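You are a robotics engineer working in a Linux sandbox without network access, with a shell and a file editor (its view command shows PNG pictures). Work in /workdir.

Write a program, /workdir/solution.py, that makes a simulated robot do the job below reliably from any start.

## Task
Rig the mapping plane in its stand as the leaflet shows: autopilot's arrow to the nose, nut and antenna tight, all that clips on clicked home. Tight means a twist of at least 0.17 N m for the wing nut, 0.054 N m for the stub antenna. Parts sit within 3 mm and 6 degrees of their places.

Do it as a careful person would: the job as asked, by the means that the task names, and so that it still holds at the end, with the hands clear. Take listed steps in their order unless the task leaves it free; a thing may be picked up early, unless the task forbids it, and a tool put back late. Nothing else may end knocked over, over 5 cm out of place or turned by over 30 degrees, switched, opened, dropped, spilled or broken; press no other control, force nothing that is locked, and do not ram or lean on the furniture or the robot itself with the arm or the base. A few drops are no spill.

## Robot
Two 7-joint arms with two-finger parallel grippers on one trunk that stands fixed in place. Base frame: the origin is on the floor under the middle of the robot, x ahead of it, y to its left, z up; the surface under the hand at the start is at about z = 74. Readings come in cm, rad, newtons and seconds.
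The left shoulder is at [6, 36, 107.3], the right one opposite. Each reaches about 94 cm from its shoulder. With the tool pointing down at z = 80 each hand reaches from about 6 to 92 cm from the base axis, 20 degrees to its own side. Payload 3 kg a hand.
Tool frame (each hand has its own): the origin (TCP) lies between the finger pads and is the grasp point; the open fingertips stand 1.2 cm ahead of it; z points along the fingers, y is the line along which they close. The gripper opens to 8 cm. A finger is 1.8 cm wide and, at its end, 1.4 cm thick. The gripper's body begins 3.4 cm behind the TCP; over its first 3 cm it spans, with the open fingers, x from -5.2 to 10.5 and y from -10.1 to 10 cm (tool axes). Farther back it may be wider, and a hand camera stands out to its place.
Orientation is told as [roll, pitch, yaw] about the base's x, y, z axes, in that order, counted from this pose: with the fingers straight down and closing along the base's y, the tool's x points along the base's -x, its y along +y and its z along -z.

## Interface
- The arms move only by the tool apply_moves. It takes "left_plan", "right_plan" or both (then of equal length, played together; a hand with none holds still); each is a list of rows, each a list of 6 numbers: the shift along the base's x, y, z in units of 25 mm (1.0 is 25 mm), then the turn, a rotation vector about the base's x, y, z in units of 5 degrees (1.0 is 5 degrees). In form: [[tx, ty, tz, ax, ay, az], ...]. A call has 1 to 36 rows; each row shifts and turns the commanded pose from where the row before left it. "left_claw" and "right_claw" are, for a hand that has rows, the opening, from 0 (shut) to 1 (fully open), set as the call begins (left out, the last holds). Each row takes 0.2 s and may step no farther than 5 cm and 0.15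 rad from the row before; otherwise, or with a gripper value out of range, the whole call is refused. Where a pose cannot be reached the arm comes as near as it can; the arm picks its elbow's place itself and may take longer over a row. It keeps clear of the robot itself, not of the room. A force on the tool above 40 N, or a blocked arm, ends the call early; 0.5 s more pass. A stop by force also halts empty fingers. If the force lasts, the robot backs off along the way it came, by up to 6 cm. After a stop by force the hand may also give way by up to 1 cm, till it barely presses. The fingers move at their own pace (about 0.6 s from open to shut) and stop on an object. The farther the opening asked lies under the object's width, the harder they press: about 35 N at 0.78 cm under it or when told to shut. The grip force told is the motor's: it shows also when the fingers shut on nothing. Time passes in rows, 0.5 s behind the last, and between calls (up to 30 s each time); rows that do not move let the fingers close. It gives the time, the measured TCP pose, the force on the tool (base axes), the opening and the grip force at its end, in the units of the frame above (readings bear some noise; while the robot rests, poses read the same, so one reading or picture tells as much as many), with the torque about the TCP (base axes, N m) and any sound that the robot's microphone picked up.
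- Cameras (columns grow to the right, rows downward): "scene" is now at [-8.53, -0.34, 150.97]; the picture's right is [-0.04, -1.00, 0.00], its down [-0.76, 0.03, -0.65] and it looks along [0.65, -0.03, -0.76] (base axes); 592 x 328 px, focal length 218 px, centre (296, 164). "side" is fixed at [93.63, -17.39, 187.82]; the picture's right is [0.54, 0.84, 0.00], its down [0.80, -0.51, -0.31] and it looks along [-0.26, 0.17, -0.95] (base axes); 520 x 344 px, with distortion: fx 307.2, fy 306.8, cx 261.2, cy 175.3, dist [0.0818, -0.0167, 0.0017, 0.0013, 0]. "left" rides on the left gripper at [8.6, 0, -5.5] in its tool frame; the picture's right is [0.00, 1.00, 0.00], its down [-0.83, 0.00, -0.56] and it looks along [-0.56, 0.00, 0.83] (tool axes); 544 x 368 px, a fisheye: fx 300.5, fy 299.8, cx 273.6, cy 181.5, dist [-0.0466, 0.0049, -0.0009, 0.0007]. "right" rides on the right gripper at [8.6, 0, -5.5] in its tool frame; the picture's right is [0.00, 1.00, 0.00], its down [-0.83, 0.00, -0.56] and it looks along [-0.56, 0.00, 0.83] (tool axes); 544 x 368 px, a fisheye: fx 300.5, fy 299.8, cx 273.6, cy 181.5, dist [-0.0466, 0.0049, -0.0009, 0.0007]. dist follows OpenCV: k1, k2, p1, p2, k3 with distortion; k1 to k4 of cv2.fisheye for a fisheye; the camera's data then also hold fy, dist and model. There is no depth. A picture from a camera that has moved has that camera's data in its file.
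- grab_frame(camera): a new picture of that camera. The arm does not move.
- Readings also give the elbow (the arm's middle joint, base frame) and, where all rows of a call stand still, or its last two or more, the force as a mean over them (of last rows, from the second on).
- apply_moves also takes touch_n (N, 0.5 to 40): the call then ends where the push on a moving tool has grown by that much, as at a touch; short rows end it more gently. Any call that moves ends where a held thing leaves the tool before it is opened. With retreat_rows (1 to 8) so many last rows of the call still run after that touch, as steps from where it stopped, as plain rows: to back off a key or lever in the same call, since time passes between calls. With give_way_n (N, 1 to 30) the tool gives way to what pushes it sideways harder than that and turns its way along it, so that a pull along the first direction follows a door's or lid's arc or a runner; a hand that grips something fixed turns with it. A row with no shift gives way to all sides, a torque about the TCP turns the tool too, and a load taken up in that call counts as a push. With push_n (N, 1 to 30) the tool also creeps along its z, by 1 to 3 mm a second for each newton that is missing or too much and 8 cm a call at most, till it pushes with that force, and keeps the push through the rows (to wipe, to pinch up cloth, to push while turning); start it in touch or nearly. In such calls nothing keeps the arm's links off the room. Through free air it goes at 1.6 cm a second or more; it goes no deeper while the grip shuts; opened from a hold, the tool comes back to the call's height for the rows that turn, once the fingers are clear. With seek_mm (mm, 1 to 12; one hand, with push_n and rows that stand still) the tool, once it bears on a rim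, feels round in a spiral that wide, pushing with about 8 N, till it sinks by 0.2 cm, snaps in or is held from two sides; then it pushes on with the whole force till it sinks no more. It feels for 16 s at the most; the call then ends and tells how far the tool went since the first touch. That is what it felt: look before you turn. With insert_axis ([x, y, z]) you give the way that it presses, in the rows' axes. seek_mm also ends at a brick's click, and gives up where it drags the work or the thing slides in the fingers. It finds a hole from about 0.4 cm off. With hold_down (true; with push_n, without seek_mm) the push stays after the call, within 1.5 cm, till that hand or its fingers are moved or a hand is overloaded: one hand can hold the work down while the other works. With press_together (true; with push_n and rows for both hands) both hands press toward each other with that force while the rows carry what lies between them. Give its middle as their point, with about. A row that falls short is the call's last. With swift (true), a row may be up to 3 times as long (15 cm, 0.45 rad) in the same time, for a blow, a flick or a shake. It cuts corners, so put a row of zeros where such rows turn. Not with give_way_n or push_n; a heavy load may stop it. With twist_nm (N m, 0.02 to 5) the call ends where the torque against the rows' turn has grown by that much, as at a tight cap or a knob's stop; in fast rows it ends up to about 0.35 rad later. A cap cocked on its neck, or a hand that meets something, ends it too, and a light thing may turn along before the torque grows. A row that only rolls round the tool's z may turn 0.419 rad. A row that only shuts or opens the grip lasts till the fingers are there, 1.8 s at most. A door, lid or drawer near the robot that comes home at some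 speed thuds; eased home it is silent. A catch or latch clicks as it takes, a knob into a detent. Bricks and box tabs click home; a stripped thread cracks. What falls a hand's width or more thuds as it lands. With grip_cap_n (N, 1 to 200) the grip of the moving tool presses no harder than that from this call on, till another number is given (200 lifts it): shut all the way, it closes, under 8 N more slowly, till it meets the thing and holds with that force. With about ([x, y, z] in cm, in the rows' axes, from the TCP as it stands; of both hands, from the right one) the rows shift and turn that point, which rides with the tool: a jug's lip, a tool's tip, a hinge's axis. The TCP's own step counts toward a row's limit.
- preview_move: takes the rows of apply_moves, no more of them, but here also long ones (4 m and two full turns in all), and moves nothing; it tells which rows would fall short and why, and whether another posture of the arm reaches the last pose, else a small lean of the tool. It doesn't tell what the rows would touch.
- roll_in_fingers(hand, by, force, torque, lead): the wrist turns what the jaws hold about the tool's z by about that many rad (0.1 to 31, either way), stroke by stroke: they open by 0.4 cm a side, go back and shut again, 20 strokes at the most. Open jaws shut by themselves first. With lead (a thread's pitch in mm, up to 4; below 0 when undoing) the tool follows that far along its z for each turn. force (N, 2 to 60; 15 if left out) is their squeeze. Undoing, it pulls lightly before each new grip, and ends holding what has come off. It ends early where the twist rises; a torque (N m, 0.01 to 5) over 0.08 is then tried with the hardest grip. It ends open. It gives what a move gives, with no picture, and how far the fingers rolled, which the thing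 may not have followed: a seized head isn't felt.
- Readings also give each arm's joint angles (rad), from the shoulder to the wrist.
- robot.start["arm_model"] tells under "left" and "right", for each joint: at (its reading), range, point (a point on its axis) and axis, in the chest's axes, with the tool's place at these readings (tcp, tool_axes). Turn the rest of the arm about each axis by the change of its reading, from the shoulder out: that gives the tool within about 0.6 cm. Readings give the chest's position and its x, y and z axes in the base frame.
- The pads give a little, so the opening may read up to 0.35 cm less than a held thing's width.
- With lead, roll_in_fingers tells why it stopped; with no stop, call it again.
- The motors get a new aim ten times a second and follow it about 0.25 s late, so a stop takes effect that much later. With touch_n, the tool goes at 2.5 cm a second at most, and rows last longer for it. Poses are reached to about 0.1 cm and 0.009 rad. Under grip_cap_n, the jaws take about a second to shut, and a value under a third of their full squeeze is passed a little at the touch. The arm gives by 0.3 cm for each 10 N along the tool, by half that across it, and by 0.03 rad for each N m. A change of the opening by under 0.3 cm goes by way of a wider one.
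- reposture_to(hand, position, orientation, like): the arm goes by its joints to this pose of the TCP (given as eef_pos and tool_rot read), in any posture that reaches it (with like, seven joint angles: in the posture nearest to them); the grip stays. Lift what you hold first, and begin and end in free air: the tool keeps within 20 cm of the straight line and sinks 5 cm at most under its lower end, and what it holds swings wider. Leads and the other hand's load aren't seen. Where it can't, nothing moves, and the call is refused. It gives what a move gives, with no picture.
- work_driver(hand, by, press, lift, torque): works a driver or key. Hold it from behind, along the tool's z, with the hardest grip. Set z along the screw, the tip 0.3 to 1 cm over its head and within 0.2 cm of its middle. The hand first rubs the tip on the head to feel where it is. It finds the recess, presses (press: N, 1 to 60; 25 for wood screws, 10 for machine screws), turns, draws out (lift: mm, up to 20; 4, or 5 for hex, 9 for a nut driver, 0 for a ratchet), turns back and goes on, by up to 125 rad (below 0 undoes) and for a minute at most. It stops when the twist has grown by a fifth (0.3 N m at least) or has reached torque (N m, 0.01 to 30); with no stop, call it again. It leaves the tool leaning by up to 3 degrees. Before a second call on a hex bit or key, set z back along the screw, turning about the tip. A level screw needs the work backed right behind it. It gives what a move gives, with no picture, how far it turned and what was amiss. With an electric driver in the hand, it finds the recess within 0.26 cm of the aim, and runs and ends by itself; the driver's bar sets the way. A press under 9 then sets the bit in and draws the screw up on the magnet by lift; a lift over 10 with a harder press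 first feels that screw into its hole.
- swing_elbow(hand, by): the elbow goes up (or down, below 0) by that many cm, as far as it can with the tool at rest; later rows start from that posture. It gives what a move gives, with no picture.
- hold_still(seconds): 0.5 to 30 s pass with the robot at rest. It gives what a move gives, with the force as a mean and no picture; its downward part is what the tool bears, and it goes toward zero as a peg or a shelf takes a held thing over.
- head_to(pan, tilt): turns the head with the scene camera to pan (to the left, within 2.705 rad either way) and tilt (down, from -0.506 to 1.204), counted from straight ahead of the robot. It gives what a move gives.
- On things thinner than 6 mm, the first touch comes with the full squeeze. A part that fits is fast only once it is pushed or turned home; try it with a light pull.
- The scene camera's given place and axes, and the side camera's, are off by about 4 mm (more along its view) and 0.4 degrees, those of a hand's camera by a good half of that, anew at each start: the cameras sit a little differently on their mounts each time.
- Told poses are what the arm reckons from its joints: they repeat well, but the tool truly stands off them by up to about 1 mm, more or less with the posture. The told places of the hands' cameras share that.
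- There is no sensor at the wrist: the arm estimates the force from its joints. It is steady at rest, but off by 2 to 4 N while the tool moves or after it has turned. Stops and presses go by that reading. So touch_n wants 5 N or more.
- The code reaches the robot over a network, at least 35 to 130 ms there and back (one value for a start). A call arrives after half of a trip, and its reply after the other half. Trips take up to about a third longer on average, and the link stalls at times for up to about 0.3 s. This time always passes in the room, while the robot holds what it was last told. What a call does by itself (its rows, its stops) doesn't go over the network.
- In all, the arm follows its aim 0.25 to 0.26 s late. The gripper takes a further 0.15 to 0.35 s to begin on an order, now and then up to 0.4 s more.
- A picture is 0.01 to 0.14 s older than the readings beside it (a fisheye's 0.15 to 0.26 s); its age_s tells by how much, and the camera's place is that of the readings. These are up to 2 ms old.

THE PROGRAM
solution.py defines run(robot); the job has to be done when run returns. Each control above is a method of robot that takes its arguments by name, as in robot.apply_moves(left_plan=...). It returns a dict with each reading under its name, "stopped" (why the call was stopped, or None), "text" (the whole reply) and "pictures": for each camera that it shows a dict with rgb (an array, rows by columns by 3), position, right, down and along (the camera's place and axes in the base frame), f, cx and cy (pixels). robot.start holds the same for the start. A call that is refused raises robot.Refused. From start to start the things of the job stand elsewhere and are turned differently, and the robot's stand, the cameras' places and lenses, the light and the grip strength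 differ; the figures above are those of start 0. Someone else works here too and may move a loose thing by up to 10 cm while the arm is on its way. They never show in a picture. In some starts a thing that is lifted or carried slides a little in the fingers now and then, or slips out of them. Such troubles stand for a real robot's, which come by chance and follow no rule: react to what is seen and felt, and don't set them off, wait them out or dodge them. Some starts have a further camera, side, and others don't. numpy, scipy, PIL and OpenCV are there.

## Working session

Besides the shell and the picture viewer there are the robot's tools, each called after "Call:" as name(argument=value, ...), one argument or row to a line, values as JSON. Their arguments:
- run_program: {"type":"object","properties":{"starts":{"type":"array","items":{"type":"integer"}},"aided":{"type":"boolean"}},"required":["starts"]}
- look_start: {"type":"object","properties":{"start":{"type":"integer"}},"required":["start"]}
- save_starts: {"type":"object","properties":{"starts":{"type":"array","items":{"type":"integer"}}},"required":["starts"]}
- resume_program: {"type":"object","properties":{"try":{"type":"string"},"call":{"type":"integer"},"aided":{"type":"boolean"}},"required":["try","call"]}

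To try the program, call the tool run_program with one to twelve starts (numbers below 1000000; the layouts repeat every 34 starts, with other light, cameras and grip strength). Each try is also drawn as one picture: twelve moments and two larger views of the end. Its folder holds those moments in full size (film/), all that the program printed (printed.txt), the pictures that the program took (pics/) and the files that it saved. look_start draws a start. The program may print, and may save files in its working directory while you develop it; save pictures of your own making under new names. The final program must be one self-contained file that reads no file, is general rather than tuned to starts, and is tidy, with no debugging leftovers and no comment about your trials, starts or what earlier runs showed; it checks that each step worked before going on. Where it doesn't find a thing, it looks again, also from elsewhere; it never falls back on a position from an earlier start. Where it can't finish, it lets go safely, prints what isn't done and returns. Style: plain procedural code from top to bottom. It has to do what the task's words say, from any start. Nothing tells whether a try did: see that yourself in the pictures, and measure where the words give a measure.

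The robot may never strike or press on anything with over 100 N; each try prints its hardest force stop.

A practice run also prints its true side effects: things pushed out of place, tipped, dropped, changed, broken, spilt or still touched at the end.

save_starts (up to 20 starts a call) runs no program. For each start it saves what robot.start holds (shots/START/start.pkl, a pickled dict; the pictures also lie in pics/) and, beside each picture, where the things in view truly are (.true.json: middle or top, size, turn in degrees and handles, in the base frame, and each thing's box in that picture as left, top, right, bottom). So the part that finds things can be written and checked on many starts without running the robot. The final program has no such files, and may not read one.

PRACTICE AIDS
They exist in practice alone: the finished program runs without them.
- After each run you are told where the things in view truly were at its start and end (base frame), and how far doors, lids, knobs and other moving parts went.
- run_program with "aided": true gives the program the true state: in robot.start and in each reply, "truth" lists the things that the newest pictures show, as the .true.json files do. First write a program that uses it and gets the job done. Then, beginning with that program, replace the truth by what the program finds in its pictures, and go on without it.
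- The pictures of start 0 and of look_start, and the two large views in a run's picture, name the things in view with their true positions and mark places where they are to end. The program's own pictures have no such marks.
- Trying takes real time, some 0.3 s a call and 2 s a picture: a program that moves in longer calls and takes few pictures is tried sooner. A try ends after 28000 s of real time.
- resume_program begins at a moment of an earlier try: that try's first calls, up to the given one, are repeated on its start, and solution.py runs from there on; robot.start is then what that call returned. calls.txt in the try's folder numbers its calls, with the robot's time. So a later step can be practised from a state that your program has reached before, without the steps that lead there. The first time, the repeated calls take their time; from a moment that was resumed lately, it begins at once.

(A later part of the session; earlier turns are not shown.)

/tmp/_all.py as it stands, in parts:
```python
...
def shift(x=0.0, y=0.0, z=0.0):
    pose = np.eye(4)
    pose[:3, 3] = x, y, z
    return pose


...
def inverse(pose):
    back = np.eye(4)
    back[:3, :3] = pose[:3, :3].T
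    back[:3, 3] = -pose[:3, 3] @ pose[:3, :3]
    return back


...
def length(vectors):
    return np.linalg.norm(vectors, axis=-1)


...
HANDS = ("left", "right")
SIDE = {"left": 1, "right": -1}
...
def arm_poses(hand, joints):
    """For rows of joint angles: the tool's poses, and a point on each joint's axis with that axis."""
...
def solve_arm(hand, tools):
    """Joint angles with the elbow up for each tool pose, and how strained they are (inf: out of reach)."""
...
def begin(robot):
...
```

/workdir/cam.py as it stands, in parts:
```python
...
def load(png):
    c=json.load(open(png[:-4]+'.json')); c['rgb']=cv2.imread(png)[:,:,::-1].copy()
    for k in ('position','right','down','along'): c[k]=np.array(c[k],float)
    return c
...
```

View /workdir/v/a1.png

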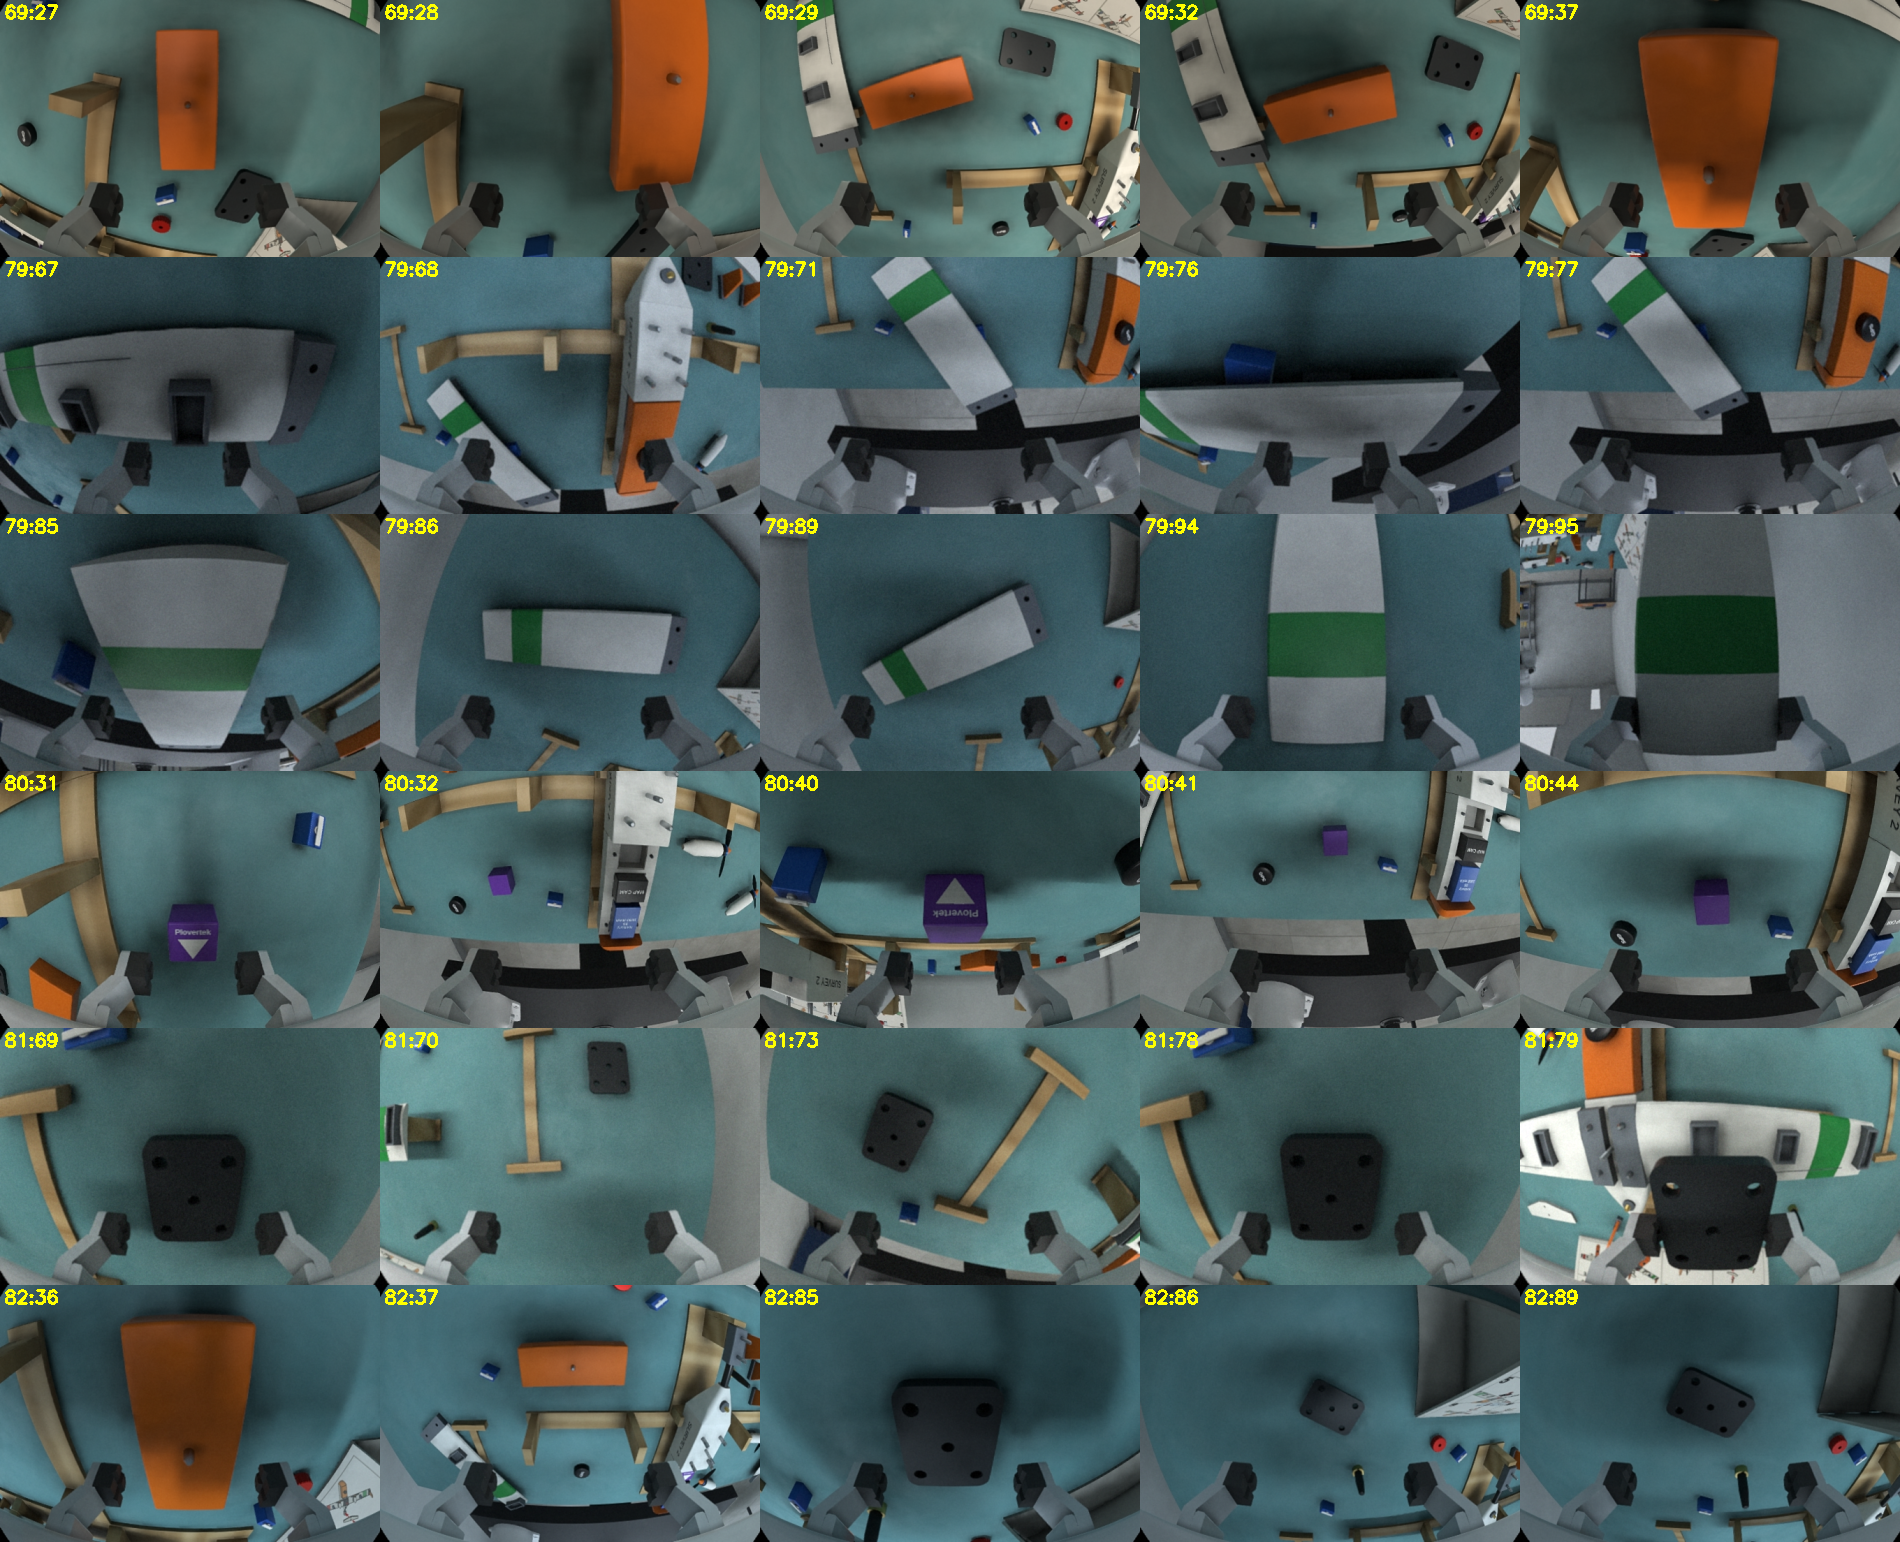

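View /workdir/v/a2.png

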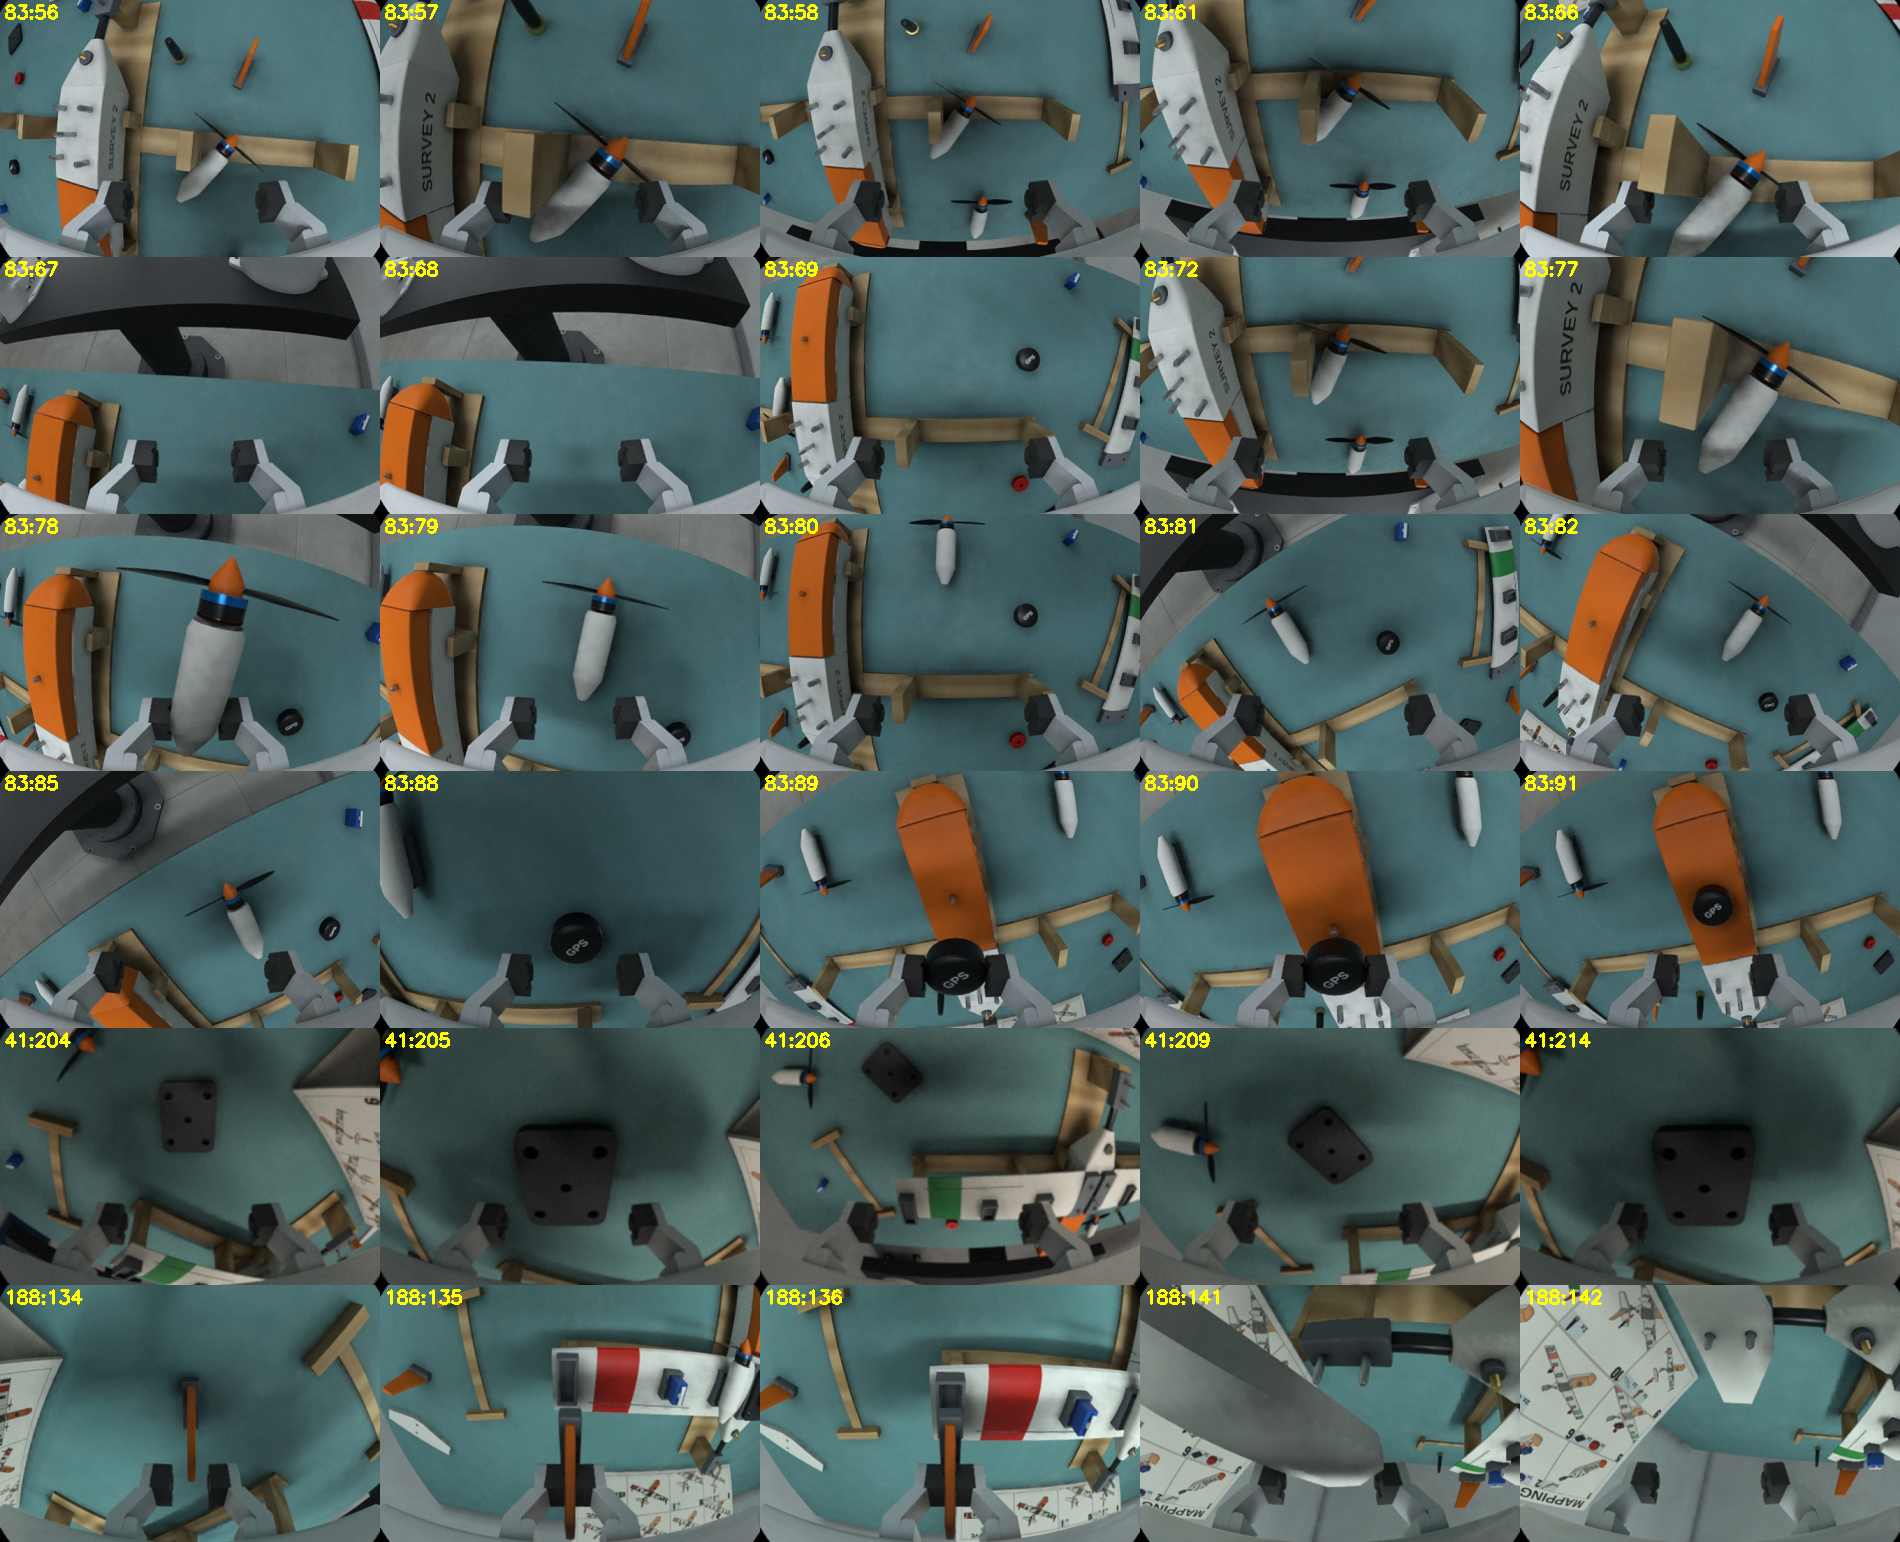

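```bash
cd /workdir && sed -n 296,312p runs/030_start81/calls.txt; echo; sed -n 349,365p runs/030_start82/calls.txt; echo;  sed -n 689,704p runs/030_start41/calls.txt; echo; sed -n 138,154p runs/030_start82/calls.txt; echo; sed -n 137,153p runs/030_start80/calls.txt
cat > solution.py <<'E'
def run(robot):
    print(robot.start["text"])
    print(robot.hold_still(seconds=1)["text"])
E
```

```text
296 506.6 s apply_moves
297 506.6 s grab_frame
298 508.4 s apply_moves
299 509.3 s apply_moves
300 513.6 s apply_moves
301 515.3 s apply_moves
302 516.0 s apply_moves
303 517.4 s apply_moves
304 518.9 s apply_moves
305 519.0 s grab_frame
306 526.0 s apply_moves
307 527.5 s reposture_to
308 527.6 s grab_frame
309 529.4 s apply_moves
310 529.4 s grab_frame
311 531.2 s apply_moves
312 532.7 s apply_moves

349 636.9 s apply_moves
350 637.7 s apply_moves
351 639.1 s apply_moves
352 640.8 s apply_moves
353 640.9 s grab_frame
354 644.5 s apply_moves
355 644.6 s grab_frame
356 646.5 s apply_moves
357 646.6 s grab_frame
358 648.6 s apply_moves
359 650.0 s apply_moves
360 651.3 s apply_moves
361 654.6 s apply_moves
362 654.7 s grab_frame
363 656.3 s apply_moves
364 656.5 s grab_frame
365 658.3 s apply_moves

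689 1430.7 s apply_moves
690 1430.8 s grab_frame
691 1432.3 s apply_moves
692 1432.4 s grab_frame
693 1434.2 s apply_moves
694 1435.2 s apply_moves
695 1437.5 s apply_moves
696 1501.0 s roll_in_fingers
697 1502.2 s apply_moves
698 1563.5 s roll_in_fingers
699 1564.4 s apply_moves
700 1597.9 s roll_in_fingers
701 1600.1 s apply_moves
702 1602.5 s apply_moves
703 1605.8 s apply_moves
704 1607.2 s apply_moves

138 248.3 s grab_frame
139 252.9 s apply_moves
140 254.5 s reposture_to
141 254.6 s grab_frame
142 257.8 s apply_moves
143 258.1 s grab_frame
144 266.1 s apply_moves
145 267.9 s reposture_to
146 273.8 s apply_moves
147 273.9 s grab_frame
148 275.8 s apply_moves
149 275.9 s grab_frame
150 278.3 s apply_moves
151 280.2 s apply_moves
152 281.5 s apply_moves
153 285.8 s apply_moves
154 285.9 s grab_frame

137 252.7 s reposture_to
138 252.7 s grab_frame
139 256.6 s apply_moves
140 256.6 s grab_frame
141 262.9 s apply_moves
142 263.0 s grab_frame
143 264.8 s apply_moves
144 264.8 s grab_frame
145 267.1 s apply_moves
146 268.7 s apply_moves
147 269.9 s apply_moves
148 274.4 s apply_moves
149 274.5 s grab_frame
150 275.7 s apply_moves
151 278.1 s apply_moves
152 280.2 s apply_moves
153 281.6 s apply_moves
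```

```bash
cd /workdir && for p in "81 461.6" "82 581.3" "41 1346.9" "82 223.2" "80 222.5" "31 97.8" "38 854.3" "83 328.2"; do set -- $p; echo == $1; grep -B14 " $2 s grab" runs/030_start$1/calls.txt | awk '{printf "%s:%s:%s  ", $1,$2,substr($4,1,2)} END{print ""}'; done
```

```text
== 81
259:442.1:ap  260:446.0:ap  261:446.1:gr  262:447.9:ap  263:447.9:gr  264:449.7:ap  265:451.6:ap  266:452.7:ap  267:454.6:ap  268:455.9:ap  269:456.9:ap  270:459.9:ap  271:460.6:ap  272:461.6:ap  273:461.6:gr  
== 82
308:559.1:gr  309:563.7:ap  310:563.8:gr  311:565.7:ap  312:565.8:gr  313:567.8:ap  314:569.7:ap  315:570.9:ap  316:572.1:ap  317:573.5:ap  318:575.1:ap  319:579.3:ap  320:580.1:ap  321:581.2:ap  322:581.3:gr  
== 41
634:1326.1:ap  635:1330.5:ap  636:1330.6:gr  637:1332.4:ap  638:1332.4:gr  639:1334.3:ap  640:1336.1:ap  641:1337.5:ap  642:1339.6:ap  643:1341.0:ap  644:1341.9:ap  645:1345.0:ap  646:1345.8:ap  647:1346.8:ap  648:1346.9:gr  
== 82
114:202.7:ap  115:202.8:gr  116:204.7:ap  117:204.8:gr  118:207.2:ap  119:209.1:ap  120:210.4:ap  121:211.4:ap  122:212.9:ap  123:214.5:ap  124:219.3:ap  125:220.1:ap  126:221.1:ap  127:223.1:re  128:223.2:gr  
== 80
113:201.4:ap  114:201.5:gr  115:203.3:ap  116:203.3:gr  117:205.7:ap  118:207.1:ap  119:208.2:ap  120:209.3:ap  121:210.7:ap  122:212.0:ap  123:219.1:ap  124:219.9:ap  125:220.8:ap  126:222.4:re  127:222.5:gr  
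== 31
49:72.9:ap  50:73.7:ap  51:73.8:gr  52:74.7:ap  53:75.5:ap  54:76.2:ap  55:77.0:ap  56:84.8:ap  57:92.6:ap  58:94.0:ap  59:95.3:ap  60:96.1:ap  61:96.9:ap  62:97.7:ap  63:97.8:gr  
== 38
382:825.4:ap  383:826.6:ap  384:827.9:ap  385:829.5:ap  386:829.5:gr  387:835.8:ap  388:838.0:re  389:838.0:gr  390:839.8:ap  391:839.9:gr  392:841.9:ap  393:844.1:ap  394:846.0:ap  395:854.2:ap  396:854.3:gr  
== 83
176:309.1:ap  177:309.8:ap  178:311.2:ap  179:312.8:ap  180:312.8:gr  181:316.4:ap  182:316.5:gr  183:318.3:ap  184:318.3:gr  185:320.4:ap  186:322.3:ap  187:324.2:ap  188:326.7:ap  189:328.2:re  190:328.2:gr  
```

Call:
resume_program(
  try="030_start81",
  call=267,
)

```text
start 81: the program ran to its end; ended at 456 s after 1 calls; force stops 0; side effects: none; picture: runs/031_start81/film.png
truly, at the start (base frame, cm): plane battery middle [40.5, 15.6, 75.7], turned 110.0 degrees; mapping camera middle [65.1, 22.9, 75.7], turned -109.0 degrees; autopilot middle [40.8, 33.1, 75.6], turned -13.0 degrees; red-banded wing middle [60.9, -48.8, 76.1], turned 83.0 degrees; wing servo middle [45.7, 21.7, 75.4], turned 161.0 degrees; green-banded wing middle [67.9, 46.2, 76.2], turned -70.0 degrees; wing servo middle [43.2, 46.6, 75.4], turned -170.0 degrees; wing clamp middle [54.8, 11.7, 74.4], turned -173.0 degrees; tailplane middle [80.1, -28.4, 74.4], turned -87.0 degrees; bay hatch middle [78.7, 12.5, 75.6], turned -2.0 degrees; gps puck middle [69.6, 13.7, 74.7], turned -25.0 degrees; wing nut middle [84.8, 27.1, 74.7], turned -102.0 degrees; tail fin middle [70.3, -27.6, 78.1], turned 45.0 degrees; stub antenna middle [55.7, -7.9, 77.0], turned -55.0 degrees; motor pod middle [43.4, -16.5, 75.7], turned 142.0 degrees; motor pod middle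 [41.3, -30.4, 75.7], turned 180.0 degrees
truly, at the end (base frame, cm): plane battery middle [44.8, 0.0, 80.1], turned 90.0 degrees; mapping camera middle [49.6, 0.0, 80.1], turned -90.0 degrees; autopilot middle [53.2, -0.1, 80.0], turned -90.0 degrees; red-banded wing middle [60.6, -14.3, 83.7], turned -90.0 degrees; wing servo middle [45.7, 21.7, 75.4], turned 161.0 degrees; green-banded wing middle [60.6, 14.2, 83.7], turned -90.0 degrees; wing servo middle [43.2, 46.6, 75.4], turned -170.0 degrees; wing clamp middle [52.2, 52.1, 74.4], turned -88.0 degrees; tailplane middle [80.1, -28.4, 74.4], turned -87.0 degrees; bay hatch middle [48.6, 0.0, 81.9], turned -90.0 degrees; gps puck middle [48.6, 0.0, 83.4], turned -67.0 degrees; wing nut middle [84.8, 27.1, 74.7], turned -102.0 degrees; tail fin middle [78.1, -47.9, 78.1], turned -76.0 degrees; stub antenna middle [76.1, 24.0, 77.0], turned 5.0 degrees; motor pod middle [43.4, -16.5, 75.7], turned 142.0 degrees; motor pod middle [41.3, -30.4, 75.7], turned 180.0 degrees
clock: 454.6
left_eef_pos: [53.05, 47.26, 88.79]
left_tool_rot: [0.002, 0.138, 0.101]
left_force: [-0.9, -0.3, 1.0]
left_wrist_torque: [-0.22, 0.05, 0.03]
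left_gripper_width: 0.0
left_grip_force: 17.6
left_joint angles: [-0.461, 0.178, 0.225, 2.351, -0.084, 0.756, -0.07]
left_elbow: [18.9, 40.38, 137.01]
right_eef_pos: [37.02, -50.13, 111.88]
right_tool_rot: [-0.003, -0.002, 1.223]
right_force: [2.7, -3.7, -1.2]
right_wrist_torque: [0.37, 0.17, -0.02]
right_gripper_width: 3.01
right_grip_force: 0.0
right_joint angles: [-0.169, -0.714, -0.211, 2.583, -0.145, 1.258, -1.51]
right_elbow: [-8.72, -35.28, 136.5]
left joints allow a turn about the tool's z of: [3.665, -2.094]
chest position: [0.03, -0.17, 107.29]
chest axes: [[1.0, -0.0001, -0.0002], [0.0001, 1.0, 0.0016], [0.0002, -0.0016, 1.0]]
head pan, tilt: [-0.049, 0.846]
stopped in row 7 (left hand): the held thing left the tool; the commanded pose is now the measured one
clock: 456.1
left_eef_pos: [52.91, 47.62, 88.63]
left_tool_rot: [0.0, 0.14, 0.105]
left_force: [-0.9, -0.3, 1.6]
left_mean force: [-1.29, -0.26, 1.46]
left_wrist_torque: [-0.17, -0.08, -0.06]
left_gripper_width: 0.0
left_grip_force: 17.8
left_joint angles: [-0.463, 0.18, 0.222, 2.353, -0.086, 0.754, -0.07]
left_elbow: [18.9, 40.38, 137.01]
right_eef_pos: [36.99, -49.96, 111.94]
right_tool_rot: [-0.005, -0.002, 1.223]
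right_force: [1.4, -1.1, 0.6]
right_mean force: [1.51, -1.51, 0.42]
right_wrist_torque: [0.09, 0.14, -0.04]
right_gripper_width: 3.01
right_grip_force: 0.0
right_joint angles: [-0.169, -0.714, -0.211, 2.585, -0.145, 1.258, -1.51]
right_elbow: [-8.72, -35.2, 136.5]
chest position: [-0.02, -0.01, 107.28]
chest axes: [[1.0, 0.0, 0.0], [0.0, 1.0, 0.0], [0.0, 0.0, 1.0]]
head pan, tilt: [-0.047, 0.846]
```

Call:
resume_program(
  try="030_start31",
  call=56,
)

```text
start 31: the program ran to its end; ended at 86 s after 1 calls; force stops 0; side effects: plane camera is still touched; picture: runs/032_start31/film.png
truly, at the start (base frame, cm): plane battery middle [33.9, 23.9, 75.7], turned -48.0 degrees; mapping camera middle [37.8, 14.0, 75.7], turned 134.0 degrees; autopilot middle [42.5, 21.6, 75.6], turned -154.0 degrees; red-banded wing middle [61.0, -36.1, 76.7], turned -4.0 degrees; wing servo middle [26.5, 26.0, 75.4], turned 120.0 degrees; green-banded wing middle [33.2, 48.2, 76.7], turned -140.0 degrees; wing servo middle [62.6, 17.2, 75.4], turned 96.0 degrees; wing clamp middle [61.4, 26.9, 74.4], turned 142.0 degrees; tailplane middle [64.2, -22.9, 74.4], turned -175.0 degrees; bay hatch middle [83.2, 30.3, 75.6], turned -73.0 degrees; gps puck middle [31.6, 37.1, 74.7], turned 59.0 degrees; wing nut middle [70.3, 19.8, 74.7], turned 126.0 degrees; tail fin middle [58.8, -5.0, 78.1], turned 95.0 degrees; stub antenna middle [35.8, -47.4, 77.0], turned 107.0 degrees; motor pod middle [35.3, -11.7, 75.7], turned -177.0 degrees; motor pod middle [33.0, -28.3, 75.7], turned 91.0 degrees
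truly, at the end (base frame, cm): plane battery middle [34.9, 4.9, 80.1], turned -90.0 degrees; mapping camera middle [36.3, 24.2, 85.9], turned 134.0 degrees; autopilot middle [42.5, 21.6, 75.6], turned -154.0 degrees; red-banded wing middle [61.0, -36.1, 76.7], turned -4.0 degrees; wing servo middle [26.5, 26.0, 75.4], turned 120.0 degrees; green-banded wing middle [33.2, 48.2, 76.7], turned -140.0 degrees; wing servo middle [62.6, 17.2, 75.4], turned 96.0 degrees; wing clamp middle [61.4, 26.9, 74.4], turned 142.0 degrees; tailplane middle [64.2, -22.9, 74.4], turned -175.0 degrees; bay hatch middle [83.2, 30.3, 75.6], turned -73.0 degrees; gps puck middle [31.6, 37.1, 74.7], turned 59.0 degrees; wing nut middle [70.3, 19.8, 74.7], turned 126.0 degrees; tail fin middle [58.8, -5.0, 78.1], turned 95.0 degrees; stub antenna middle [35.8, -47.4, 77.0], turned 107.0 degrees; motor pod middle [35.3, -11.7, 75.7], turned -177.0 degrees; motor pod middle [33.0, -28.3, 75.7], turned 91.0 degrees
clock: 84.7
left_eef_pos: [36.98, 50.01, 112.11]
left_tool_rot: [0.005, 0.003, -1.22]
left_force: [-3.0, -2.3, 1.6]
left_wrist_torque: [0.09, -0.53, 0.37]
left_gripper_width: 3.0
left_grip_force: 0.0
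left_joint angles: [-0.407, -0.698, -0.014, 2.583, -0.012, 1.251, -1.634]
left_elbow: [-6.9, 30.6, 136.79]
right_eef_pos: [36.19, 24.39, 87.63]
right_tool_rot: [0.002, 0.805, 2.334]
right_force: [-0.3, 0.9, -0.3]
right_wrist_torque: [-0.03, -0.03, -0.05]
right_gripper_width: 2.94
right_grip_force: 40.4
right_joint angles: [2.032, 1.47, -1.344, 1.272, 0.593, 1.461, -1.421]
right_elbow: [-0.81, -4.1, 108.69]
right joints allow a turn about the tool's z of: [0.0, 0.0]
chest position: [0.01, 0.0, 107.3]
chest axes: [[1.0, 0.0, 0.0], [0.0, 1.0, 0.0], [0.0, 0.0, 1.0]]
head pan, tilt: [0.197, 0.93]
clock: 86.3
left_eef_pos: [36.98, 50.01, 112.11]
left_tool_rot: [0.005, 0.003, -1.22]
left_force: [-3.0, -2.5, 1.7]
left_mean force: [-3.09, -2.39, 1.6]
left_wrist_torque: [0.08, -0.55, 0.34]
left_gripper_width: 3.0
left_grip_force: 0.1
left_joint angles: [-0.407, -0.698, -0.014, 2.583, -0.012, 1.251, -1.634]
left_elbow: [-6.9, 30.6, 136.79]
right_eef_pos: [36.18, 24.39, 87.63]
right_tool_rot: [0.002, 0.805, 2.334]
right_force: [-0.3, 0.8, -0.2]
right_mean force: [-0.33, 0.89, -0.5]
right_wrist_torque: [0.0, -0.03, -0.03]
right_gripper_width: 2.94
right_grip_force: 40.8
right_joint angles: [2.032, 1.47, -1.344, 1.272, 0.593, 1.461, -1.421]
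right_elbow: [-0.81, -4.1, 108.69]
chest position: [0.01, 0.0, 107.3]
chest axes: [[1.0, 0.0, 0.0], [0.0, 1.0, 0.0], [0.0, 0.0, 1.0]]
head pan, tilt: [0.197, 0.93]
```

```bash
cd /workdir && sed -n 40,64p runs/030_start31/calls.txt | awk '{printf "%s:%s:%s  ", $1,$2,substr($4,1,2)} END{print ""}'; sed -n 180,345p runs/030_start83/calls.txt | awk '{printf "%s:%s:%s  ", $1,$2,substr($4,1,2)} END{print ""}'
```

```text
40:57.5:gr  41:61.6:ap  42:61.7:gr  43:63.5:ap  44:63.6:gr  45:65.5:ap  46:67.4:ap  47:68.6:ap  48:72.1:ap  49:72.9:ap  50:73.7:ap  51:73.8:gr  52:74.7:ap  53:75.5:ap  54:76.2:ap  55:77.0:ap  56:84.8:ap  57:92.6:ap  58:94.0:ap  59:95.3:ap  60:96.1:ap  61:96.9:ap  62:97.7:ap  63:97.8:gr  64:99.2:ap  
180:312.8:gr  181:316.4:ap  182:316.5:gr  183:318.3:ap  184:318.3:gr  185:320.4:ap  186:322.3:ap  187:324.2:ap  188:326.7:ap  189:328.2:re  190:328.2:gr  191:332.9:ap  192:333.0:gr  193:337.7:ap  194:337.8:gr  195:346.1:ap  196:346.2:gr  197:350.1:ap  198:350.2:gr  199:354.1:ap  200:354.2:gr  201:357.3:ap  202:358.8:re  203:358.9:gr  204:370.8:ap  205:371.0:gr  206:372.8:ap  207:372.9:gr  208:375.0:ap  209:380.8:ap  210:382.1:ap  211:390.0:ap  212:390.1:gr  213:391.5:ap  214:393.9:ap  215:396.4:ap  216:397.6:ap  217:399.1:ap  218:399.2:gr  219:400.4:ap  220:401.8:ap  221:404.5:ap  222:404.5:gr  223:407.0:ap  224:407.1:gr  225:410.2:ap  226:410.3:gr  227:422.3:ap  228:422.4:gr  229:426.3:ap  230:426.4:gr  231:430.3:ap  232:430.4:gr  233:433.5:ap  234:435.1:re  235:435.1:gr  236:448.1:ap  237:448.1:gr  238:449.9:ap  239:450.0:gr  240:452.3:ap  241:454.4:ap  242:455.6:ap  243:462.4:ap  244:462.4:gr  245:463.9:ap  246:466.2:ap  247:467.9:ap  248:469.3:ap  249:470.9:ap  250:470.9:gr  251:473.3:ap  252:473.3:gr  253:475.8:ap  254:475.9:gr  255:479.0:ap  256:479.8:ap  257:480.8:ap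  258:480.9:gr  259:488.7:ap  260:488.8:gr  261:493.4:ap  262:493.5:gr  263:496.0:ap  264:496.1:gr  265:500.0:ap  266:501.6:re  267:501.7:gr  268:509.2:ap  269:509.3:gr  270:511.1:ap  271:511.1:gr  272:513.0:ap  273:514.8:ap  274:516.0:ap  275:519.2:ap  276:519.3:gr  277:520.8:ap  278:520.9:gr  279:522.6:ap  280:523.5:ap  281:526.4:ap  282:528.2:ap  283:529.0:ap  284:530.3:ap  285:531.9:ap  286:532.0:gr  287:536.8:ap  288:536.9:gr  289:538.7:ap  290:538.8:gr  291:540.6:ap  292:542.0:ap  293:543.1:ap  294:545.5:ap  295:545.5:gr  296:546.8:ap  297:549.1:ap  298:551.3:ap  299:552.6:ap  300:554.2:ap  301:554.3:gr  302:560.2:ap  303:560.3:gr  304:562.1:ap  305:562.1:gr  306:564.0:ap  307:565.4:ap  308:566.5:ap  309:571.1:ap  310:571.2:gr  311:572.6:ap  312:575.0:ap  313:577.2:ap  314:578.4:ap  315:579.9:ap  316:580.0:gr  317:585.9:ap  318:587.4:re  319:587.5:gr  320:592.2:ap  321:592.3:gr  322:596.2:ap  323:598.2:re  324:598.2:gr  325:603.5:ap  326:605.6:re  327:609.0:ap  328:609.0:gr  329:614.7:ap  330:617.9:ap  331:617.9:gr  332:619.8:ap  333:619.9:gr  334:621.7:ap  335:622.9:ap  336:624.1:ap  337:627.7:ap  338:627.8:gr  339:629.8:ap  340:629.8:gr  341:631.6:ap  342:632.6:ap  343:637.0:ap  344:638.7:ap  345:639.5:ap  
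```

Call:
resume_program(
  try="030_start83",
  call=209,
)

```text
start 83: the program ran to its end; ended at 382 s after 1 calls; force stops 0; side effects: plane pod is still touched; plane stand is still touched; picture: runs/033_start83/film.png
truly, at the start (base frame, cm): plane battery middle [60.7, 18.9, 75.7], turned 97.0 degrees; mapping camera middle [36.1, 34.8, 75.7], turned 143.0 degrees; autopilot middle [47.0, 18.8, 75.6], turned -43.0 degrees; red-banded wing middle [71.9, -30.7, 76.1], turned 10.0 degrees; wing servo middle [76.8, 20.3, 75.4], turned 86.0 degrees; green-banded wing middle [51.1, 59.0, 76.0], turned -11.0 degrees; wing servo middle [33.3, 44.4, 75.4], turned 55.0 degrees; wing clamp middle [75.0, 45.2, 74.4], turned 128.0 degrees; tailplane middle [89.6, -16.5, 74.4], turned 22.0 degrees; bay hatch middle [73.4, 30.7, 75.6], turned 2.0 degrees; gps puck middle [45.8, 36.1, 74.7], turned 129.0 degrees; wing nut middle [64.1, 36.2, 74.7], turned -91.0 degrees; tail fin middle [34.9, -18.5, 78.1], turned -23.0 degrees; stub antenna middle [65.7, 2.2, 77.0], turned 12.0 degrees; motor pod middle [52.9, -2.5, 75.7], turned 55.0 degrees; motor pod middle [37.0, -7.3, 75.7], turned 87.0 degrees
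truly, at the end (base frame, cm): plane battery middle [39.8, 10.0, 80.1], turned 90.0 degrees; mapping camera middle [44.6, 10.0, 80.1], turned 90.0 degrees; autopilot middle [48.1, 10.0, 80.0], turned -90.0 degrees; red-banded wing middle [71.9, -30.7, 76.1], turned 10.0 degrees; wing servo middle [76.8, 20.3, 75.4], turned 86.0 degrees; green-banded wing middle [51.1, 59.0, 76.0], turned -11.0 degrees; wing servo middle [33.3, 44.4, 75.4], turned 55.0 degrees; wing clamp middle [75.0, 45.2, 74.4], turned 128.0 degrees; tailplane middle [89.6, -16.5, 74.4], turned 22.0 degrees; bay hatch middle [43.5, 10.0, 81.9], turned -90.0 degrees; gps puck middle [45.8, 36.1, 74.7], turned 129.0 degrees; wing nut middle [64.1, 36.2, 74.7], turned -91.0 degrees; tail fin middle [34.9, -18.5, 78.1], turned -23.0 degrees; stub antenna middle [65.7, 2.2, 77.0], turned 12.0 degrees; motor pod middle [52.8, -2.5, 75.7], turned 71.0 degrees; motor pod middle [37.0, -7.3, 75.7], turned 87.0 degrees
clock: 380.8
left_eef_pos: [53.09, -2.46, 76.82]
left_tool_rot: [-0.284, 0.927, 3.044]
left_force: [-9.1, 17.0, 11.8]
left_mean force: [-8.44, 16.09, 11.29]
left_wrist_torque: [0.01, -0.27, 0.29]
left_gripper_width: 4.03
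left_grip_force: 26.7
left_joint angles: [0.845, 0.698, -0.012, 2.007, -1.707, 0.813, -0.744]
left_elbow: [23.7, 16.21, 126.21]
right_eef_pos: [36.95, -49.96, 112.06]
right_tool_rot: [0.002, 0.002, 1.225]
right_force: [1.0, -0.6, 0.0]
right_mean force: [1.6, -0.74, -0.2]
right_wrist_torque: [0.19, 0.17, 0.06]
right_gripper_width: 3.72
right_grip_force: 0.1
right_joint angles: [-0.403, -0.691, -0.017, 2.58, -0.012, 1.255, -1.637]
right_elbow: [-6.69, -30.7, 136.9]
left joints allow a turn about the tool's z of: [2.793, -2.793]
chest position: [-0.04, 0.05, 107.3]
chest axes: [[1.0, 0.0, 0.0004], [0.0, 1.0, -0.0004], [-0.0004, 0.0004, 1.0]]
head pan, tilt: [0.281, 0.927]
clock: 382.3
left_eef_pos: [53.09, -2.46, 76.82]
left_tool_rot: [-0.284, 0.927, 3.044]
left_force: [-8.9, 17.2, 11.7]
left_mean force: [-8.79, 17.13, 11.75]
left_wrist_torque: [0.0, -0.26, 0.27]
left_gripper_width: 4.03
left_grip_force: 26.8
left_joint angles: [0.845, 0.698, -0.012, 2.007, -1.707, 0.813, -0.744]
left_elbow: [23.7, 16.21, 126.21]
right_eef_pos: [36.95, -49.96, 112.06]
right_tool_rot: [0.002, 0.002, 1.225]
right_force: [0.8, -0.3, -0.2]
right_mean force: [0.86, -0.44, -0.05]
right_wrist_torque: [0.12, 0.16, 0.09]
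right_gripper_width: 3.72
right_grip_force: 0.1
right_joint angles: [-0.403, -0.691, -0.017, 2.58, -0.012, 1.255, -1.637]
right_elbow: [-6.69, -30.7, 136.9]
chest position: [-0.04, 0.05, 107.3]
chest axes: [[1.0, 0.0, 0.0004], [0.0, 1.0, -0.0004], [-0.0004, 0.0004, 1.0]]
head pan, tilt: [0.281, 0.927]
```

```bash
cd /workdir && cat > t20.py <<'E'
from dev import *
import dev,json
st=pickle.load(open('shots/0/start.pkl','rb')); dev.survey=lambda:0; begin(Record(start=st))
M=np.eye(4); M[:3,3]=[8.6,0,-5.5]; M[:3,:3]=Rotation.from_matrix(np.transpose([[0,1,0],[-.83,0,-.56],[-.56,0,.83]])).as_matrix()
out=[]
for d in sorted(glob.glob('runs/0[23]*_start*')):
    for f in glob.glob(d+'/pics/*.json'):
        h=f[:-5].split('_')[-1]
        if h not in HANDS or '/000_' in f: continue
        j=json.load(open(f)); C=shift(*j['position']); C[:3,:3]=Rotation.from_matrix(np.transpose([j[a] for a in ('right','down','along')])).as_matrix()
        T=C@inverse(M); 
        w=T[:3,3]-25*T[:3,2]
        if -SIDE[h]*w[1]<15: continue
        J,s=solve_arm(h,[T]); _,P,_=arm_poses(h,J); w=P[0,4]
        pk=np.linspace((6,36),(37,50),6)*(1,-SIDE[h])
        out.append((length(w[:2]-pk).min(),f,T[:3,3].round(),w.round(),J[0].round(2),s[0]))
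out.sort(key=lambda o:o[0])
for o in out[:45]: print('%.1f'%o[0],*o[1:])
print(len(out))
E
python t20.py
```

```text
15.2 runs/030_start31/pics/078_right.json [36. 24. 87.] [ 24.  28. 106.] [ 1.29  0.89 -0.    1.27 -0.67  1.48 -0.81] 0.13392153804489437
15.2 runs/030_start31/pics/063_right.json [36. 24. 88.] [ 24.  28. 107.] [ 1.29  0.88 -0.    1.28 -0.67  1.49 -0.81] 0.13388428399424382
20.5 runs/030_start31/pics/094_right.json [32. 27. 89.] [ 32.  25. 112.] [ 1.17  0.82  0.    1.24  0.05  1.43 -3.04] 0.0007060884734201695
20.6 runs/030_start31/pics/143_right.json [39. 28. 89.] [ 36.  27. 111.] [ 1.13  0.99 -0.    0.96 -0.14  1.52 -3.55] inf
20.8 runs/030_start83/pics/128_right.json [38. 27. 89.] [ 35.  26. 111.] [ 1.14  0.93 -0.    1.08 -0.15  1.46 -3.53] 0.926699560767713
22.2 runs/020_start8/pics/060_right.json [44. 22. 88.] [ 34.  24. 108.] [ 1.14  0.88 -0.    1.25 -0.55  1.38 -0.87] 0.09106239896047268
22.3 runs/020_start8/pics/068_right.json [44. 22. 84.] [ 34.  24. 105.] [ 1.13  0.93 -0.    1.25 -0.56  1.34 -0.84] 0.09296641564803533
23.0 runs/026_start76/pics/060_right.json [46. 22. 88.] [ 36.  24. 108.] [ 1.11  0.91 -0.    1.19 -0.56  1.38 -0.9 ] 0.09373176436245995
23.1 runs/026_start76/pics/068_right.json [46. 22. 85.] [ 36.  24. 105.] [ 1.11  0.96 -0.    1.19 -0.56  1.34 -0.88] 0.09555670781194256
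23.3 runs/020_start12/pics/212_right.json [40. 27. 91.] [ 40.  26. 114.] [ 1.07  1.02  0.    0.84  0.01  1.63 -3.12] 0.3457141939370077
23.6 runs/024_start5/pics/414_right.json [27. 27. 96.] [ 24.  18. 116.] [ 1.25  0.46  0.    1.74  0.    0.95 -2.94] 3.5728958966077814e-06
23.8 runs/030_start83/pics/115_right.json [38. 26. 87.] [ 35.  23. 109.] [ 1.12  0.81 -0.    1.33 -0.1   1.2  -1.24] 0.0027887277193620616
23.9 runs/030_start83/pics/122_right.json [38. 26. 84.] [ 35.  23. 106.] [ 1.12  0.86 -0.    1.33 -0.1   1.15 -1.24] 0.002868152029325778
24.0 runs/030_start31/pics/086_right.json [27. 27. 96.] [ 25.  18. 116.] [ 1.24  0.46  0.    1.74  0.01  0.95 -2.95] 8.670800766269262e-06
24.1 runs/030_start31/pics/466_right.json [26. 26. 79.] [24. 18. 99.] [ 1.25  0.73  0.    1.78  0.01  0.63 -2.44] 2.871904394114124e-05
24.2 runs/030_start31/pics/463_right.json [27. 26. 88.] [ 24.  18. 109.] [ 1.25  0.54  0.    1.81  0.01  0.79 -2.55] 1.2361774635576772e-05
24.2 runs/026_start78/pics/198_left.json [ 35. -22.  87.] [ 30. -20. 108.] [ 1.17  0.67 -0.    1.6  -0.31  1.13 -2.28] 0.02973989959738648
24.3 runs/020_start10/pics/223_left.json [ 36. -22.  87.] [ 30. -20. 108.] [ 1.17  0.68 -0.    1.59 -0.32  1.12  0.86] 0.030440620848664744
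24.4 runs/026_start78/pics/205_left.json [ 35. -22.  83.] [ 30. -20. 105.] [ 1.17  0.73 -0.    1.6  -0.32  1.07 -2.27] 0.03138290030240861
24.4 runs/020_start10/pics/230_left.json [ 36. -22.  83.] [ 30. -20. 105.] [ 1.17  0.73 -0.    1.59 -0.33  1.07  0.87] 0.03210840192427327
24.5 runs/030_start79/pics/572_right.json [43. 14. 78.] [36. 23. 97.] [ 1.1   1.04 -0.    1.24 -0.51  1.53 -0.53] 0.07689432755361701
24.6 runs/024_start5/pics/417_right.json [35. 25. 93.] [ 34.  22. 116.] [1.12 0.67 0.   1.4  0.02 1.33 0.07] 7.72590567730171e-05
24.8 runs/030_start79/pics/570_right.json [43. 14. 87.] [ 36.  22. 107.] [ 1.1   0.85 -0.    1.31 -0.5   1.62 -0.59] 0.07466556897704771
25.4 runs/030_start31/pics/050_right.json [38. 14. 89.] [ 26.  18. 109.] [ 1.21  0.57 -0.    1.77 -0.73  1.3  -0.74] 0.16099225057966154
25.4 runs/030_start31/pics/089_right.json [35. 24. 94.] [ 34.  21. 116.] [1.11 0.65 0.   1.43 0.02 1.32 0.06] 0.00013234830895020574
25.4 runs/030_start31/pics/053_right.json [38. 14. 80.] [27. 18. 99.] [ 1.2   0.75 -0.    1.73 -0.77  1.19 -0.64] 0.17769501905941948
25.6 runs/022_start6/pics/074_right.json [35. 27. 88.] [ 31.  19. 109.] [ 1.15  0.66  0.    1.61  0.    0.87 -1.12] 2.3166791982214173e-06
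25.6 runs/022_start6/pics/076_right.json [35. 27. 79.] [31. 19. 99.] [ 1.14  0.84  0.    1.57  0.    0.73 -1.13] 4.261422358764589e-06
25.6 runs/026_start74/pics/323_right.json [35. 28. 79.] [31. 19. 99.] [ 1.14  0.84  0.    1.57  0.01  0.73 -1.13] 2.542895215075163e-05
25.6 runs/020_start6/pics/327_right.json [35. 27. 88.] [ 31.  19. 109.] [ 1.14  0.67  0.    1.6   0.01  0.88 -1.14] 1.6111099781956595e-05
25.7 runs/026_start74/pics/321_right.json [35. 28. 88.] [ 31.  19. 109.] [ 1.14  0.67  0.    1.59  0.01  0.88 -1.14] 2.4672852521788322e-05
25.7 runs/020_start6/pics/329_right.json [35. 27. 79.] [31. 19. 99.] [ 1.14  0.84  0.    1.57  0.01  0.73 -1.13] 1.6708886551288744e-05
26.0 runs/026_start78/pics/191_left.json [ 41. -24.  88.] [ 33. -20. 109.] [ 1.12  0.7  -0.    1.54 -0.44  1.   -2.77] 0.05922538536778757
26.1 runs/020_start10/pics/216_left.json [ 41. -24.  88.] [ 33. -20. 109.] [ 1.12  0.7  -0.    1.55 -0.44  0.98  0.37] 0.05878820567630959
26.2 runs/020_start10/pics/218_left.json [ 41. -24.  79.] [ 33. -20. 100.] [ 1.12  0.86 -0.    1.51 -0.49  0.87  0.45] 0.07323870589572691
26.2 runs/026_start78/pics/193_left.json [ 41. -24.  79.] [ 33. -20. 100.] [ 1.12  0.86 -0.    1.51 -0.49  0.88 -2.7 ] 0.07142963386574873
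26.2 runs/025_start15/pics/113_right.json [47. 19. 89.] [ 37.  21. 109.] [ 1.08  0.79 -0.    1.36 -0.58  1.33 -0.89] 0.0996171579339056
26.4 runs/024_start5/pics/422_right.json [34. 26. 84.] [ 30.  18. 105.] [ 1.15  0.69  0.    1.68  0.    0.77 -3.04] 1.3358501809084987e-07
26.4 runs/025_start24/pics/026_right.json [40. 26. 89.] [ 36.  21. 111.] [ 1.08  0.75 -0.    1.39 -0.06  1.12 -0.4 ] 0.0011460617062330767
26.4 runs/025_start24/pics/028_right.json [40. 26. 80.] [ 37.  21. 101.] [ 1.08  0.91 -0.    1.37 -0.07  0.99 -0.38] 0.0013038629113593726
26.4 runs/020_start5/pics/127_right.json [34. 26. 85.] [ 30.  18. 105.] [ 1.15  0.67 -0.    1.69 -0.    0.78  1.15] 3.3315052101250947e-06
26.6 runs/030_start69/pics/029_right.json [39. 28. 80.] [ 35.  20. 100.] [ 1.09  0.89  0.    1.45  0.    0.8  -0.99] 7.056427253089647e-10
26.7 runs/026_start73/pics/160_right.json [34. 26. 85.] [ 30.  18. 105.] [1.15 0.67 0.   1.69 0.   0.77 1.15] 4.57052404423505e-07
26.7 runs/030_start69/pics/027_right.json [39. 28. 89.] [ 35.  20. 110.] [ 1.09  0.72  0.    1.47  0.    0.94 -1.  ] 3.0082915525044454e-07
26.8 runs/025_start15/pics/115_right.json [47. 19. 80.] [ 37.  21. 100.] [ 1.07  0.95 -0.    1.34 -0.6   1.21 -0.83] 0.10862946395452518
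756
```

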